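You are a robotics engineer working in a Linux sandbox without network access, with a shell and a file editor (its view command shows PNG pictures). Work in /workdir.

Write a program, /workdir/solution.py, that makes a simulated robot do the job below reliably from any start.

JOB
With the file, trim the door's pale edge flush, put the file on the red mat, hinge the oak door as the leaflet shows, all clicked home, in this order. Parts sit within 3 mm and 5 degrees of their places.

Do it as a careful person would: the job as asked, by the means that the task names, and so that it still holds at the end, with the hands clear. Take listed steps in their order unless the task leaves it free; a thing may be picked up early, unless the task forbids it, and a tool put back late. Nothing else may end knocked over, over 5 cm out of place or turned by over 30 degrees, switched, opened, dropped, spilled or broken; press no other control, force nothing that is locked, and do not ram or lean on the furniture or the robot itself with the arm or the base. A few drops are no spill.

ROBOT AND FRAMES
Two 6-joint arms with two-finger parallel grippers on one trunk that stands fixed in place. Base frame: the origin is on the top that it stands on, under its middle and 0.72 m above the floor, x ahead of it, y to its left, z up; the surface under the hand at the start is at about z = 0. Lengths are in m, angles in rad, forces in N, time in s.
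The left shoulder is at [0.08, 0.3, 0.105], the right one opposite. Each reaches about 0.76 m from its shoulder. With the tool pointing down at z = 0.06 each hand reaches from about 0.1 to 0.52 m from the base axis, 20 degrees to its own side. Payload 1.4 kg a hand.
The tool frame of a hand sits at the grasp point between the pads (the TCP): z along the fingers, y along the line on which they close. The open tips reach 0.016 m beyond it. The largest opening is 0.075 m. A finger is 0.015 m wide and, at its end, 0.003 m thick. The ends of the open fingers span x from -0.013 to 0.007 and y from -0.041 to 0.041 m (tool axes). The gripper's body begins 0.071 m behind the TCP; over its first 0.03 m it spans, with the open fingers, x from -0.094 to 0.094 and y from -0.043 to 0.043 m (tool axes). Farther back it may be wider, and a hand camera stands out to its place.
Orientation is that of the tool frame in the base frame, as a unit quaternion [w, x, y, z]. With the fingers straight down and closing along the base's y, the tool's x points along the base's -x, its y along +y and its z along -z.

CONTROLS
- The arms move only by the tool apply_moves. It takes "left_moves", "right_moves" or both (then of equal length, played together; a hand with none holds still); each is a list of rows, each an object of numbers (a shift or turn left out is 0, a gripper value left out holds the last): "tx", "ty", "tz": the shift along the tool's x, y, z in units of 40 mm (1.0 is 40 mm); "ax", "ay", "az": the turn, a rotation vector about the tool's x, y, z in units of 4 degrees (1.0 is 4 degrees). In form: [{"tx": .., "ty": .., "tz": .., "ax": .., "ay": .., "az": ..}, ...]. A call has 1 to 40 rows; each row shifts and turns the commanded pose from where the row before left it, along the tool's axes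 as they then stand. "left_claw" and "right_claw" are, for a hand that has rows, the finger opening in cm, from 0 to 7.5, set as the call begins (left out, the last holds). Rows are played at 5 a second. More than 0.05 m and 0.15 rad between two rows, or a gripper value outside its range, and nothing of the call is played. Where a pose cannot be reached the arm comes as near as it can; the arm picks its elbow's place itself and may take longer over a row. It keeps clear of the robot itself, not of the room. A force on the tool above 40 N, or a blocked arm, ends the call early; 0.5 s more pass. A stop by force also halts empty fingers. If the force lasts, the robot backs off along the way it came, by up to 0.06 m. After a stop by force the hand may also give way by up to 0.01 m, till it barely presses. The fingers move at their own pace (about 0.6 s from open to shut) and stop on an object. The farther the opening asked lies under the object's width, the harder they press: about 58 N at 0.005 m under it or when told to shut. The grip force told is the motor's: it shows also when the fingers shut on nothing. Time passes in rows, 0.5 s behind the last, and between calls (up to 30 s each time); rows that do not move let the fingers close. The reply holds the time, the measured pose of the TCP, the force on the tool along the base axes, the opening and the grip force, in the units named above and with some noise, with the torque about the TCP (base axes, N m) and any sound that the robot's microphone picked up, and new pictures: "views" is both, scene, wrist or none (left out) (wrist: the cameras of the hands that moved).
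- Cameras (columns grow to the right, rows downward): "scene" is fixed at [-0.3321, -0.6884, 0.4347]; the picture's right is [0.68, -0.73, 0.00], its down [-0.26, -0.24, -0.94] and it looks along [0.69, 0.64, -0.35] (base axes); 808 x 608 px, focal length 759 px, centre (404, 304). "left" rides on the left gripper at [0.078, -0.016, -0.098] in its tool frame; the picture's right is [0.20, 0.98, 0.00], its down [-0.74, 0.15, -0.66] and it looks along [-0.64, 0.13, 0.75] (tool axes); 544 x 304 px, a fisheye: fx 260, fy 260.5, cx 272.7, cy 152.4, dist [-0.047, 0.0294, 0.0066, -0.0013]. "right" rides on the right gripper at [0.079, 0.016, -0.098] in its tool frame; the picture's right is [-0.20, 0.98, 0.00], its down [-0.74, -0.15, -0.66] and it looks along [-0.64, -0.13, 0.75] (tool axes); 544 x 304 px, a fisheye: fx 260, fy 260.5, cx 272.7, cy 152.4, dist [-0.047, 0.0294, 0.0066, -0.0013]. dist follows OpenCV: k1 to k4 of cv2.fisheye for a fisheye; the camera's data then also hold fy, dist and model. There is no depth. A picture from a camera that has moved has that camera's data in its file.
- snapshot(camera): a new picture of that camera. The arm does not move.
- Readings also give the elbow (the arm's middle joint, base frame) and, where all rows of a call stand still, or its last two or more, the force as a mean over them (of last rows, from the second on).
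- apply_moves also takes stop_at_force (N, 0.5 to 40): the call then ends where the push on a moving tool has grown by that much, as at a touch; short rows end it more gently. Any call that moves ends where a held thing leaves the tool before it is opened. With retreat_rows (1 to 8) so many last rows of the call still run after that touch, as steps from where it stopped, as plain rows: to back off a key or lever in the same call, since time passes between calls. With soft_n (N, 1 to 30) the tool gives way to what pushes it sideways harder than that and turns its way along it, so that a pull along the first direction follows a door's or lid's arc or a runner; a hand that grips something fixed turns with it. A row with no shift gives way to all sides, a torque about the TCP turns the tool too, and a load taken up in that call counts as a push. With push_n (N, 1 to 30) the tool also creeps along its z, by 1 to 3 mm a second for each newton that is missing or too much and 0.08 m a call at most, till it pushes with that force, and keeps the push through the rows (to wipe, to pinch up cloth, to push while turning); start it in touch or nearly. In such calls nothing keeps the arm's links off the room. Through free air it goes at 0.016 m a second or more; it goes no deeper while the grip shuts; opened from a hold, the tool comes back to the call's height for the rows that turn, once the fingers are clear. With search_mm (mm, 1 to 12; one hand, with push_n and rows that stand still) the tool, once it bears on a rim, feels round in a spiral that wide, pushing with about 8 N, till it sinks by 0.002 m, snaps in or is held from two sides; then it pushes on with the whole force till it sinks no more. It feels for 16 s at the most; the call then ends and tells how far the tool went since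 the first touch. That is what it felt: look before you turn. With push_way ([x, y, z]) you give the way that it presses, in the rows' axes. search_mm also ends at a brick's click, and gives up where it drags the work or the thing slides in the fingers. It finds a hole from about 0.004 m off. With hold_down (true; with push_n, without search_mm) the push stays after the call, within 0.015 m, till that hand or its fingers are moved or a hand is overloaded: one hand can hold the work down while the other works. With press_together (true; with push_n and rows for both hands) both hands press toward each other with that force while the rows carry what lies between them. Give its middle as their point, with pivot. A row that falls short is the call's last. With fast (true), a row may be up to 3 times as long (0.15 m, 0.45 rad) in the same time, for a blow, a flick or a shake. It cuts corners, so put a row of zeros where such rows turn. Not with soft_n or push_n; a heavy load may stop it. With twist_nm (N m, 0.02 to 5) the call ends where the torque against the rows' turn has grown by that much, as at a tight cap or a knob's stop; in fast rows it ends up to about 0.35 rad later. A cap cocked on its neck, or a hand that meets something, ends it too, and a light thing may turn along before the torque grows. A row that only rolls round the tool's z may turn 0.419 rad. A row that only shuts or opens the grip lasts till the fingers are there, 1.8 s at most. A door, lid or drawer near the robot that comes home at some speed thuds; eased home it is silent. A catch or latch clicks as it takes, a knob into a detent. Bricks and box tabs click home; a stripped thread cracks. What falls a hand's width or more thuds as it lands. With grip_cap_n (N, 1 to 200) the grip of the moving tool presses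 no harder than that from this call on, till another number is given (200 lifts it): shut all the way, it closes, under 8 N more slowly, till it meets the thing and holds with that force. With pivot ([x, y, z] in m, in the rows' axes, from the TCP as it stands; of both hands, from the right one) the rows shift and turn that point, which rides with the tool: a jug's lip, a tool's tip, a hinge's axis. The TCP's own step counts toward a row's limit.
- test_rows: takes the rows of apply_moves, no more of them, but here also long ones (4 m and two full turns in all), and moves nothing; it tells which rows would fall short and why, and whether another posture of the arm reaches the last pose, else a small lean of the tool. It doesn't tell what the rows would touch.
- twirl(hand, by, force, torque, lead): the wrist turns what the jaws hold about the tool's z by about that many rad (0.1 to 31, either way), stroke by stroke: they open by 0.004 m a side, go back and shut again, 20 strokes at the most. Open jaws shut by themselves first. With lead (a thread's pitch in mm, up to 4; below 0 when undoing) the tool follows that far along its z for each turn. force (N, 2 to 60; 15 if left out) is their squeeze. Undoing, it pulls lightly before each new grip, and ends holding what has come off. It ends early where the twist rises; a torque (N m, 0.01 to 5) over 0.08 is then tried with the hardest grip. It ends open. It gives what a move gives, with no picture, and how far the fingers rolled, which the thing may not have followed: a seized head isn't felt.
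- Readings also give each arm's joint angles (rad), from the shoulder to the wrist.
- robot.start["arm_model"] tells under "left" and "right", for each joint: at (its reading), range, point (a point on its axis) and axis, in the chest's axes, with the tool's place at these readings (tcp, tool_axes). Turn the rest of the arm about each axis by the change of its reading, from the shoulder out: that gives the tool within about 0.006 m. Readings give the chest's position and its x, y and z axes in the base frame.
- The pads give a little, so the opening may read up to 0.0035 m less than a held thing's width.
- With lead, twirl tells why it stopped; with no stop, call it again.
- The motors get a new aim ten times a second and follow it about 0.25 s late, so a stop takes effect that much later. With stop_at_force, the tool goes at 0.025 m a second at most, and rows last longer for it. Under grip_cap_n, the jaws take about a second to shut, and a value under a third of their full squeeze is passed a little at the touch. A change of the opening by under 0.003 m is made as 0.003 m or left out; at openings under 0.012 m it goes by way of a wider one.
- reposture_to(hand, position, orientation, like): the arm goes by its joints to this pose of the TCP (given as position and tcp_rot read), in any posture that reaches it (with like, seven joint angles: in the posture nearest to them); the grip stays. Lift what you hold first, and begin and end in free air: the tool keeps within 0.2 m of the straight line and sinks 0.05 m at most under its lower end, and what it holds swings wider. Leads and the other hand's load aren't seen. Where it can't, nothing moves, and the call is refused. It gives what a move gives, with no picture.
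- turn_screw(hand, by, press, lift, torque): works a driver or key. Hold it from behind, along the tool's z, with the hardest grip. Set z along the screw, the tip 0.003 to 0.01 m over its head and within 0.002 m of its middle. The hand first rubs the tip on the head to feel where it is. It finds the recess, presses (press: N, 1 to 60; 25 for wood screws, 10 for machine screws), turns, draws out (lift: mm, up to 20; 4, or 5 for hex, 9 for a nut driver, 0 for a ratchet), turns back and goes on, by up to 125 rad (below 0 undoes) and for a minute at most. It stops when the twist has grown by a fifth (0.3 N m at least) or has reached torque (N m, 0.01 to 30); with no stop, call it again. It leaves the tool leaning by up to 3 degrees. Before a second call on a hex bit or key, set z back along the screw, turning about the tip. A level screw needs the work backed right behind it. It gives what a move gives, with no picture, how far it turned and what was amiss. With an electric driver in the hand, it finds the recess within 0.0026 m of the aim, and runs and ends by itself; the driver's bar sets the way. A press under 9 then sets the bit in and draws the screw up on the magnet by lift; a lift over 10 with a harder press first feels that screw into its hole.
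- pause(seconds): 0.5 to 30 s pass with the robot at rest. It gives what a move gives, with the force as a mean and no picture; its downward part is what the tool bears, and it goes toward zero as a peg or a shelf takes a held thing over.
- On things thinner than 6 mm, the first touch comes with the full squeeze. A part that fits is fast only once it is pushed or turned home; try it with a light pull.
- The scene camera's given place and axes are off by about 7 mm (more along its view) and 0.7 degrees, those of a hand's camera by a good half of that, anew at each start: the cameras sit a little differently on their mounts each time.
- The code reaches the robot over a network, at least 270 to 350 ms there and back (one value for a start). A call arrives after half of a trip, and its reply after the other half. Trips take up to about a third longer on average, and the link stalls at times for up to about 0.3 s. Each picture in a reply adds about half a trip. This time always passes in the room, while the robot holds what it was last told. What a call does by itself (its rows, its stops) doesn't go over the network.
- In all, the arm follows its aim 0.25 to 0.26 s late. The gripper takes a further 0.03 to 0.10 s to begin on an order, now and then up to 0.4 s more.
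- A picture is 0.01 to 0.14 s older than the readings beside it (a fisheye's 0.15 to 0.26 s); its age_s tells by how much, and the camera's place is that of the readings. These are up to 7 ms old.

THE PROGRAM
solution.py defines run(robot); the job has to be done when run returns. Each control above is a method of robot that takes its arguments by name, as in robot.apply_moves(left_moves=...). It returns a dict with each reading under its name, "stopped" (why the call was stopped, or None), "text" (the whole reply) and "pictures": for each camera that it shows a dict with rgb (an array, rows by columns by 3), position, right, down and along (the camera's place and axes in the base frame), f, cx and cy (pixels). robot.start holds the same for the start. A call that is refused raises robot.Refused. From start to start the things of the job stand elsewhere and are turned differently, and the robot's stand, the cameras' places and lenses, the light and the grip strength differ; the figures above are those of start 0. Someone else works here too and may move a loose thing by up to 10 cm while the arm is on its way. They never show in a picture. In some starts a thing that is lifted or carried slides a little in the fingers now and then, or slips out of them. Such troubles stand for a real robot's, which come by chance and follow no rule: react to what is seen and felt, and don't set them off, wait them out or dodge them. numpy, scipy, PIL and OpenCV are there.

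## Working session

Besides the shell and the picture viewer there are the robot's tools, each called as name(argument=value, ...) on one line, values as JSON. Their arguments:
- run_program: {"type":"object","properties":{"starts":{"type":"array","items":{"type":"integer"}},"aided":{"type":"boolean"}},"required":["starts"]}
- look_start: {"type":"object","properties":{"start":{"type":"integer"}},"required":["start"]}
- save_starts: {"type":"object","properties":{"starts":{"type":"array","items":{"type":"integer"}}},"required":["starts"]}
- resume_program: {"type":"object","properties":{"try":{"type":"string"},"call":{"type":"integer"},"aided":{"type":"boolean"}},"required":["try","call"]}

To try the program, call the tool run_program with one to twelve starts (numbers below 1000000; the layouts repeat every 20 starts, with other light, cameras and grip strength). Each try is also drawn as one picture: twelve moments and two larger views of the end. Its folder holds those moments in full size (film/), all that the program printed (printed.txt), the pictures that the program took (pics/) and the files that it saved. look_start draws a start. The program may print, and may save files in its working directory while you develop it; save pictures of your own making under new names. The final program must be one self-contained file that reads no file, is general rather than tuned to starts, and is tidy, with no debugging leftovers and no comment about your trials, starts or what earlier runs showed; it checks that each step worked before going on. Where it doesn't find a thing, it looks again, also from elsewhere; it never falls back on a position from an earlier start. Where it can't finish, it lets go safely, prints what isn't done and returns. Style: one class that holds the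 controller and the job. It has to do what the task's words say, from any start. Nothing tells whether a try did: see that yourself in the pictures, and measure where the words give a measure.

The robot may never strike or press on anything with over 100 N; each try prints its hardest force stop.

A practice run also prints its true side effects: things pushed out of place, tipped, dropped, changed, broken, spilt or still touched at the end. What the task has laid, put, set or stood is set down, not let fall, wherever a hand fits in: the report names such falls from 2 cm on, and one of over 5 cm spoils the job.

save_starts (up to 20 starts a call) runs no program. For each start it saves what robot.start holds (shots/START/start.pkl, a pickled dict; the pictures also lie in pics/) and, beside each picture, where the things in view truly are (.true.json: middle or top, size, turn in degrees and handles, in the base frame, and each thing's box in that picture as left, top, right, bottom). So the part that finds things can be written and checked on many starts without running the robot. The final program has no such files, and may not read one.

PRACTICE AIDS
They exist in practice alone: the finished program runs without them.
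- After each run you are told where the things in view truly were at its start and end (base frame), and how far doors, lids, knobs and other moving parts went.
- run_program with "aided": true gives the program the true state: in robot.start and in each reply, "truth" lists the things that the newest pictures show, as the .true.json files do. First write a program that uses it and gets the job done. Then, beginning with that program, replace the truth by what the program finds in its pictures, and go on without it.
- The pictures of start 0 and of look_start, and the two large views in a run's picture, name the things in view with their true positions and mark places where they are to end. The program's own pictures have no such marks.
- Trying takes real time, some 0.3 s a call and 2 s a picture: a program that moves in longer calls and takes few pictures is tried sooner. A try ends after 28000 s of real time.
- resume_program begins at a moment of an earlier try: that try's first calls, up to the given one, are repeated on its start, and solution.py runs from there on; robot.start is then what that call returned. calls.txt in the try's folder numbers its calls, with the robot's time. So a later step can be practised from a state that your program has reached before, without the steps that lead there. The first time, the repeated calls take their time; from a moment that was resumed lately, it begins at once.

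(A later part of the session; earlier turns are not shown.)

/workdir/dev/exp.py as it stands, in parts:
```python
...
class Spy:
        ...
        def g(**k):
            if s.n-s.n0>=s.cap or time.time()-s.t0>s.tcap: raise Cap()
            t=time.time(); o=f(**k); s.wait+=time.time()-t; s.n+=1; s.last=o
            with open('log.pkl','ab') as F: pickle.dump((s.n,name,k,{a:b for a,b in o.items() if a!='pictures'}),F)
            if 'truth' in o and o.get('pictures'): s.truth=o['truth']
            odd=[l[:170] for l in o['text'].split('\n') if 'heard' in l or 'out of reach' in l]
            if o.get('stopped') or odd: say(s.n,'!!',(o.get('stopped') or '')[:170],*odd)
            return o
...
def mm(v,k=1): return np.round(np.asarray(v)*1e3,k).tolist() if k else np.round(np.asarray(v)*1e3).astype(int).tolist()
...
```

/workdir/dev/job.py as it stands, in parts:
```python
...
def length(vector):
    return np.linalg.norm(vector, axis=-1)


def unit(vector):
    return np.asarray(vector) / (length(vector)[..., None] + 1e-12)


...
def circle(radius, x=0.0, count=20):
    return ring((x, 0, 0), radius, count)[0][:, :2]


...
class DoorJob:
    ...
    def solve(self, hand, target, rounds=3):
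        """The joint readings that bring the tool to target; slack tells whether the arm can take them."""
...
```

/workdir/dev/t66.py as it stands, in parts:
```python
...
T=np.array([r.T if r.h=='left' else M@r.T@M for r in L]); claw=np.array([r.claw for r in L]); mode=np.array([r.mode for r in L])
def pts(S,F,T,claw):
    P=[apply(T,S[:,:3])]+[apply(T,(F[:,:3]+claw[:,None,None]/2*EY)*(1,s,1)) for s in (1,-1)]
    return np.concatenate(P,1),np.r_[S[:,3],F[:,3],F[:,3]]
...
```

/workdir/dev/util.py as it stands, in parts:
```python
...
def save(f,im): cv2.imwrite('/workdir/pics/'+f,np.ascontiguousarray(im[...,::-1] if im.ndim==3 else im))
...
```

```bash
cd /workdir/dev; cat > t67.py <<'E'
from t66 import T,claw,mode,pts,arms
from exp import *
from scipy.optimize import least_squares
def obst(P,o):
    Q=np.stack([P[...,0]-.06,np.abs(P[...,1])-.3,P[...,2]],-1)
    a=length(Q-np.minimum(Q[...,2:],o[0])*EZ)
    b=length(np.maximum(np.abs(Q)-np.abs(o[1:4]),0))+o[4]
    c=np.hypot(P[...,0]-o[5],P[...,1])+o[6]
    d=np.hypot(np.hypot(P[...,0]-o[7],P[...,1]),P[...,2]-o[8])+o[9]
    return a,b,c,d
S=np.array([[.091,-.024,-.065,.062],[.09,-.018,-.11,.077],[-.05,0,-.13,.095],[-.047,0,-.17,.098],[-.045,0,-.22,.098],[-.032,0,-.081,.105],[-.0,.043,-.076,.068],[-.0,-.043,-.076,.068],[-.08,.04,-.076,.07],[-.08,-.04,-.076,.07]])
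F=np.array([[0,0,.001,.076],[0.003,.01,-.03,.073],[-.038,-.006,-.057,.099],[-.085,.02,-.061,.073],[0,.02,-.058,.074]])
o=np.array([.1,.01,.083,.048,.038,0,0,0,0,-.02]); n=S.size; m=len(o)
def f(x,k=False,T=T,claw=claw):
    P,r=pts(x[m:m+n].reshape(-1,4),x[m+n:].reshape(-1,4),T,claw); d=np.concatenate([a-r for a in obst(P,x[:m])],1)
    return d.argmin(1) if k else d.min(1)
if __name__=='__main__':
  x0=x=np.r_[o,S.ravel(),F.ravel()]
  for it in range(4): x=least_squares(lambda y:np.r_[f(y,False,T[it%2::2],claw[it%2::2]),.05*(y-x0)],x,loss='cauchy' if it else 'soft_l1',f_scale=.003,max_nfev=20).x
  r=f(x); k=f(x,True); print('o',mm(x[:m])); N=len(S)+2*len(F)
  for md in set(mode): print(md,mm(np.percentile(r[mode==md],[.5,2,10,50,90,98,99.5])))
  A=np.vstack([x[m:m+n].reshape(-1,4)]+[x[m+n:].reshape(-1,4)]*2)
  for i,s in enumerate(A[:len(S)+len(F)]): print(mm(s,0),[int((k==i+N*c).sum()) for c in range(4)],mm(r[k%N==i].std()) if (k%N==i).any() else '')
  np.save('sph.npy',x)
  b=(mode=='pole'); im=np.full((700,1400,3),255,np.uint8); P,rr=pts(x[m:m+n].reshape(-1,4),x[m+n:].reshape(-1,4),T,claw); B=P[np.arange(len(P)),k%N]
  for p,e,md in zip(B,r,mode):
    c=tuple(int(c) for c in cv2.applyColorMap(np.uint8([[np.clip(.5+e/.04,0,1)*255]]),cv2.COLORMAP_JET)[0,0][::-1])
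    cv2.circle(im,(int(700-p[1]*1400),int(300-p[0]*1400)),1,c,-1); cv2.circle(im,(int(700-p[1]*1400),int(690-p[2]*1200)),1,c,-1)
  save('a.png',im)
E
time OMP_NUM_THREADS=1 python t67.py
```

```text
o [102.0, 7.9, 78.2, 41.7, 30.0, -23.6, 43.3, -1.7, 33.7, 8.9]
own [-25.7, -19.1, -8.3, -0.2, 4.4, 10.4, 21.2]
pole [-22.7, -14.9, -6.8, 0.1, 7.3, 14.3, 24.6]
other [-20.3, -15.7, -8.0, 0.3, 4.1, 6.7, 7.8]
[94, -22, -69, 63] [541, 119, 7, 48] 8.3
[92, -18, -109, 76] [649, 185, 100, 79] 6.1
[327, -124, 219, -29] [0, 0, 0, 0] 
[-52, 0, -157, 98] [32, 2, 53, 18] 11.6
[-51, 65, -263, 77] [2, 0, 50, 0] 12.6
[-31, 1, -82, 109] [118, 19, 1, 3] 3.8
[4, 45, -71, 65] [199, 11, 0, 0] 3.4
[-12, -8, -81, 98] [55, 10, 5, 4] 4.7
[-75, 329, -52, -224] [0, 0, 0, 0] 
[-71, -18, -77, 93] [47, 57, 27, 66] 5.8
[-3, -4, 4, 77] [242, 329, 0, 73] 8.1
[2, 10, -28, 72] [150, 168, 0, 20] 3.9
[-39, -10, -58, 103] [128, 194, 0, 4] 4.6
[-86, 16, -59, 75] [93, 129, 7, 21] 7.4
[1, 20, -58, 73] [325, 73, 0, 7] 4.1
real	0m44.415s
user	0m40.351s
sys	0m4.051s
```

View /workdir/pics/a.png

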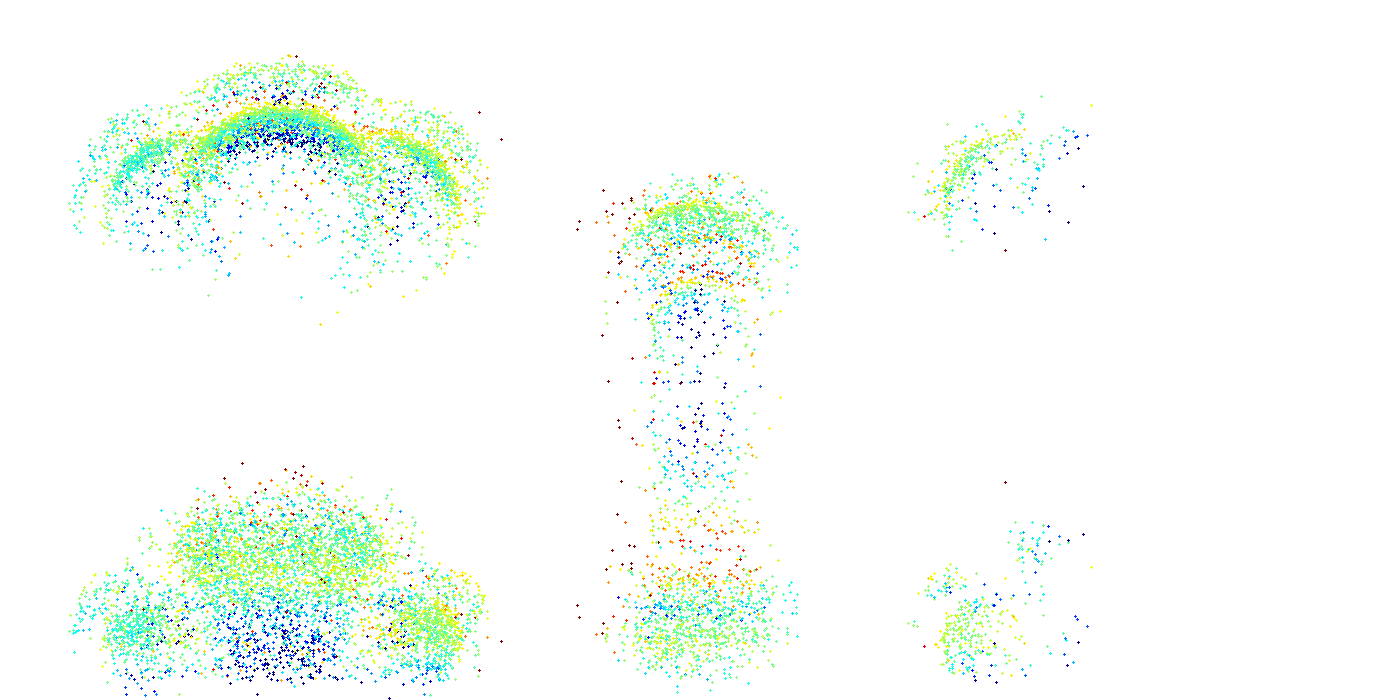

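```bash
cd /workdir/dev; cat > t68.py <<'E'
from t66 import T,claw,mode,pts,arms
from exp import *
from scipy.optimize import least_squares
B=np.array([[.06,.3,.1,0],[.06,.365,.035,-.0],[.06,.235,.035,0],[.06,.3,.03,-.03],[0,0,.035,0],[-.0,0,.12,-.02],[-.0,0,.2,-.02],[0,0,.28,-.02],[0,0,.36,-.02]])
S=np.array([[.094,-.022,-.069,.063],[.092,-.018,-.109,.076],[-.045,0,-.13,.09],[-.052,0,-.157,.098],[-.045,0,-.22,.098],[-.031,0,-.082,.109],[.004,.045,-.071,.065],[-.0,-.043,-.076,.066],[-.08,.04,-.076,.07],[-.08,-.04,-.076,.07]])
F=np.array([[-0.003,-.004,.004,.077],[0.002,.01,-.028,.072],[-.039,-.01,-.058,.103],[-.086,.016,-.059,.075],[0,.02,-.058,.073]])
n=S.size; m=B.size
def model(x,T,claw):
    P,r=pts(x[m:m+n].reshape(-1,4),x[m+n:].reshape(-1,4),T,claw); b=x[:m].reshape(-1,4); P[...,1]=np.abs(P[...,1])
    d=np.sqrt(np.maximum((P*P).sum(-1)[:,None]-2*np.einsum('bk,npk->nbp',b[:,:3],P)+(b[:,:3]**2).sum(1)[:,None],0))-r-b[:,3:]
    return d.reshape(len(T),-1),P
def fj(x,T,claw):
    d,P=model(x,T,claw); k=d.argmin(1); N=P.shape[1]; ib,ip=k//N,k%N; a=np.arange(len(T)); b=x[:m].reshape(-1,4)
    Pt,_=pts(x[m:m+n].reshape(-1,4),x[m+n:].reshape(-1,4),T,claw); u=unit(P[a,ip]-b[ib,:3]); J=np.zeros((len(T),len(x)))
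    for c in range(3): J[a,ib*4+c]=-u[:,c]
    J[a,ib*4+3]=-1; u[:,1]*=np.sign(Pt[a,ip,1]); g=np.einsum('nij,ni->nj',T[:,:3,:3],u); ns,nf=len(S),len(F)
    g[:,1]*=np.where(ip>=ns+nf,-1,1); ip=np.where(ip>=ns+nf,ip-nf,ip)
    for c in range(3): J[a,m+ip*4+c]=g[:,c]
    J[a,m+ip*4+3]=-1
    return d[a,k],J,ib,ip
if __name__=='__main__':
  x0=np.r_[B.ravel(),S.ravel(),F.ravel()]; best=(9e9,x0); R=np.random.default_rng(0)
  for trial in range(14):
    x=best[1].copy()
    if trial:
        r,J,ib,ip=fj(x,T,claw); x+=R.normal(size=len(x))*.004
        for i in range(len(S)+len(F)):
            if (ip==i).sum()<25: o=R.choice(np.flatnonzero(np.bincount(ip,abs(r),len(S)+len(F))>.3)); x[m+4*i:m+4*i+4]=x[m+4*o:m+4*o+4]+np.r_[R.normal(size=3)*.015,-.008]
    for it in range(30):
        r,J,ib,ip=fj(x,T,claw); w=1/(1+(r/.003)**2)**.5; A=J.T@(J*w[:,None])+np.eye(len(x))*2; x=x-np.linalg.solve(A,J.T@(w*r))*.8
    e=np.abs(r).mean()
    if e<best[0]: best=(e,x.copy())
  x=best[1]; r,J,ib,ip=fj(x,T,claw); np.save('sph.npy',x)
  for md in set(mode): print(md,mm(np.percentile(r[mode==md],[.5,2,10,50,90,98,99.5])))
  for i,s in enumerate(x[:m].reshape(-1,4)): print('B',mm(s,0),(ib==i).sum(),mm(r[ib==i].std()) if (ib==i).any() else '')
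  for i,s in enumerate(x[m:].reshape(-1,4)): print('SF'[i>=len(S)],mm(s,0),(ip==i).sum(),mm(r[ip==i].std()) if (ip==i).any() else '')
E
time OMP_NUM_THREADS=1 python t68.py
```

```text
pole [-14.9, -10.3, -4.2, -0.0, 4.4, 11.4, 17.2]
own [-15.5, -8.9, -4.4, 0.1, 4.0, 11.1, 19.2]
other [-19.4, -13.1, -5.3, -0.1, 3.4, 5.9, 8.1]
B [62, 300, 101, 7] 3207 4.6
B [68, 374, 41, -22] 730 4.0
B [67, 224, 42, -20] 1438 4.1
B [54, 301, 48, -6] 84 4.6
B [12, 7, 34, -17] 641 3.0
B [10, 8, 89, -36] 367 4.5
B [-48, -19, 161, -5] 231 7.2
B [-32, 81, 268, -53] 34 8.2
B [13, -17, 393, -48] 2 0.1
S [93, -24, -66, 54] 719 7.9
S [89, -18, -111, 70] 1067 4.5
S [-44, 0, -145, 89] 41 1.5
S [-49, 0, -183, 91] 52 7.3
S [-61, 32, -235, 90] 64 11.0
S [-32, 1, -79, 100] 156 2.8
S [-1, 43, -76, 60] 230 2.7
S [-1, -39, -79, 58] 61 2.9
S [-70, 13, -80, 85] 83 4.1
S [-75, -25, -77, 78] 182 2.4
F [-2, -1, 8, 68] 959 3.9
F [1, 8, -29, 67] 829 3.4
F [-39, -6, -55, 91] 769 3.5
F [-84, 17, -61, 69] 507 3.8
F [0, 19, -58, 67] 1015 3.2
real	0m12.517s
user	0m11.623s
sys	0m0.888s
```

```bash
cd /workdir; ls dev dev/src; wc -l dev/src/*
```

```text
dev:
D.pkl
__pycache__
aims.pkl
band.py
best_frames.pkl
build.sh
cal.pkl
cam.py
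ctl.py
cv.py
dims.py
ds.py
e1.py
e2.py
e3.py
e4.py
exp.py
fits.pkl
fitv.py
full.py
h.txt
job.py
job_old.py
kin.py
lay.py
loose.pkl
mont.py
ov.py
plot.py
probe_rows.pkl
probes30.pkl
rep.py
sph.npy
sph_own.npy
sph_pole.npy
split.py
src
src_027
src_028
sub.py
sv.py
t1.py
t10.py
t11.py
t12.py
t13.py
t14.py
t15.py
t16.py
t17.py
t18.py
t19.py
t2.py
t20.py
t21.py
t22.py
t23.py
t24.py
t25.py
t26.py
t27.py
t28.py
t29.py
t3.py
t30.py
t31.py
t32.py
t33.py
t34.py
t4.py
t40.py
t41.py
t42.py
t43.py
t5.py
t50.py
t51.py
t52.py
t53.py
t54.py
t55.py
t56.py
t57.py
t6.py
t60.py
t61.py
t62.py
t63.py
t64.py
t65.py
t66.py
t67.py
t68.py
t7.py
t8.py
t9.py
trk0.py
tv.py
util.py
views.pkl

dev/src:
00_head.py
10_geometry.py
20_pictures.py
30_shapes.py
40_arms.py
45_moves.py
47_room.py
50_sight.py
60_parts.py
70_handling.py
80_job.py
   72 dev/src/00_head.py
  115 dev/src/10_geometry.py
  163 dev/src/20_pictures.py
  363 dev/src/30_shapes.py
  131 dev/src/40_arms.py
   92 dev/src/45_moves.py
  125 dev/src/47_room.py
  131 dev/src/50_sight.py
  142 dev/src/60_parts.py
  260 dev/src/70_handling.py
  176 dev/src/80_job.py
 1770 total
```

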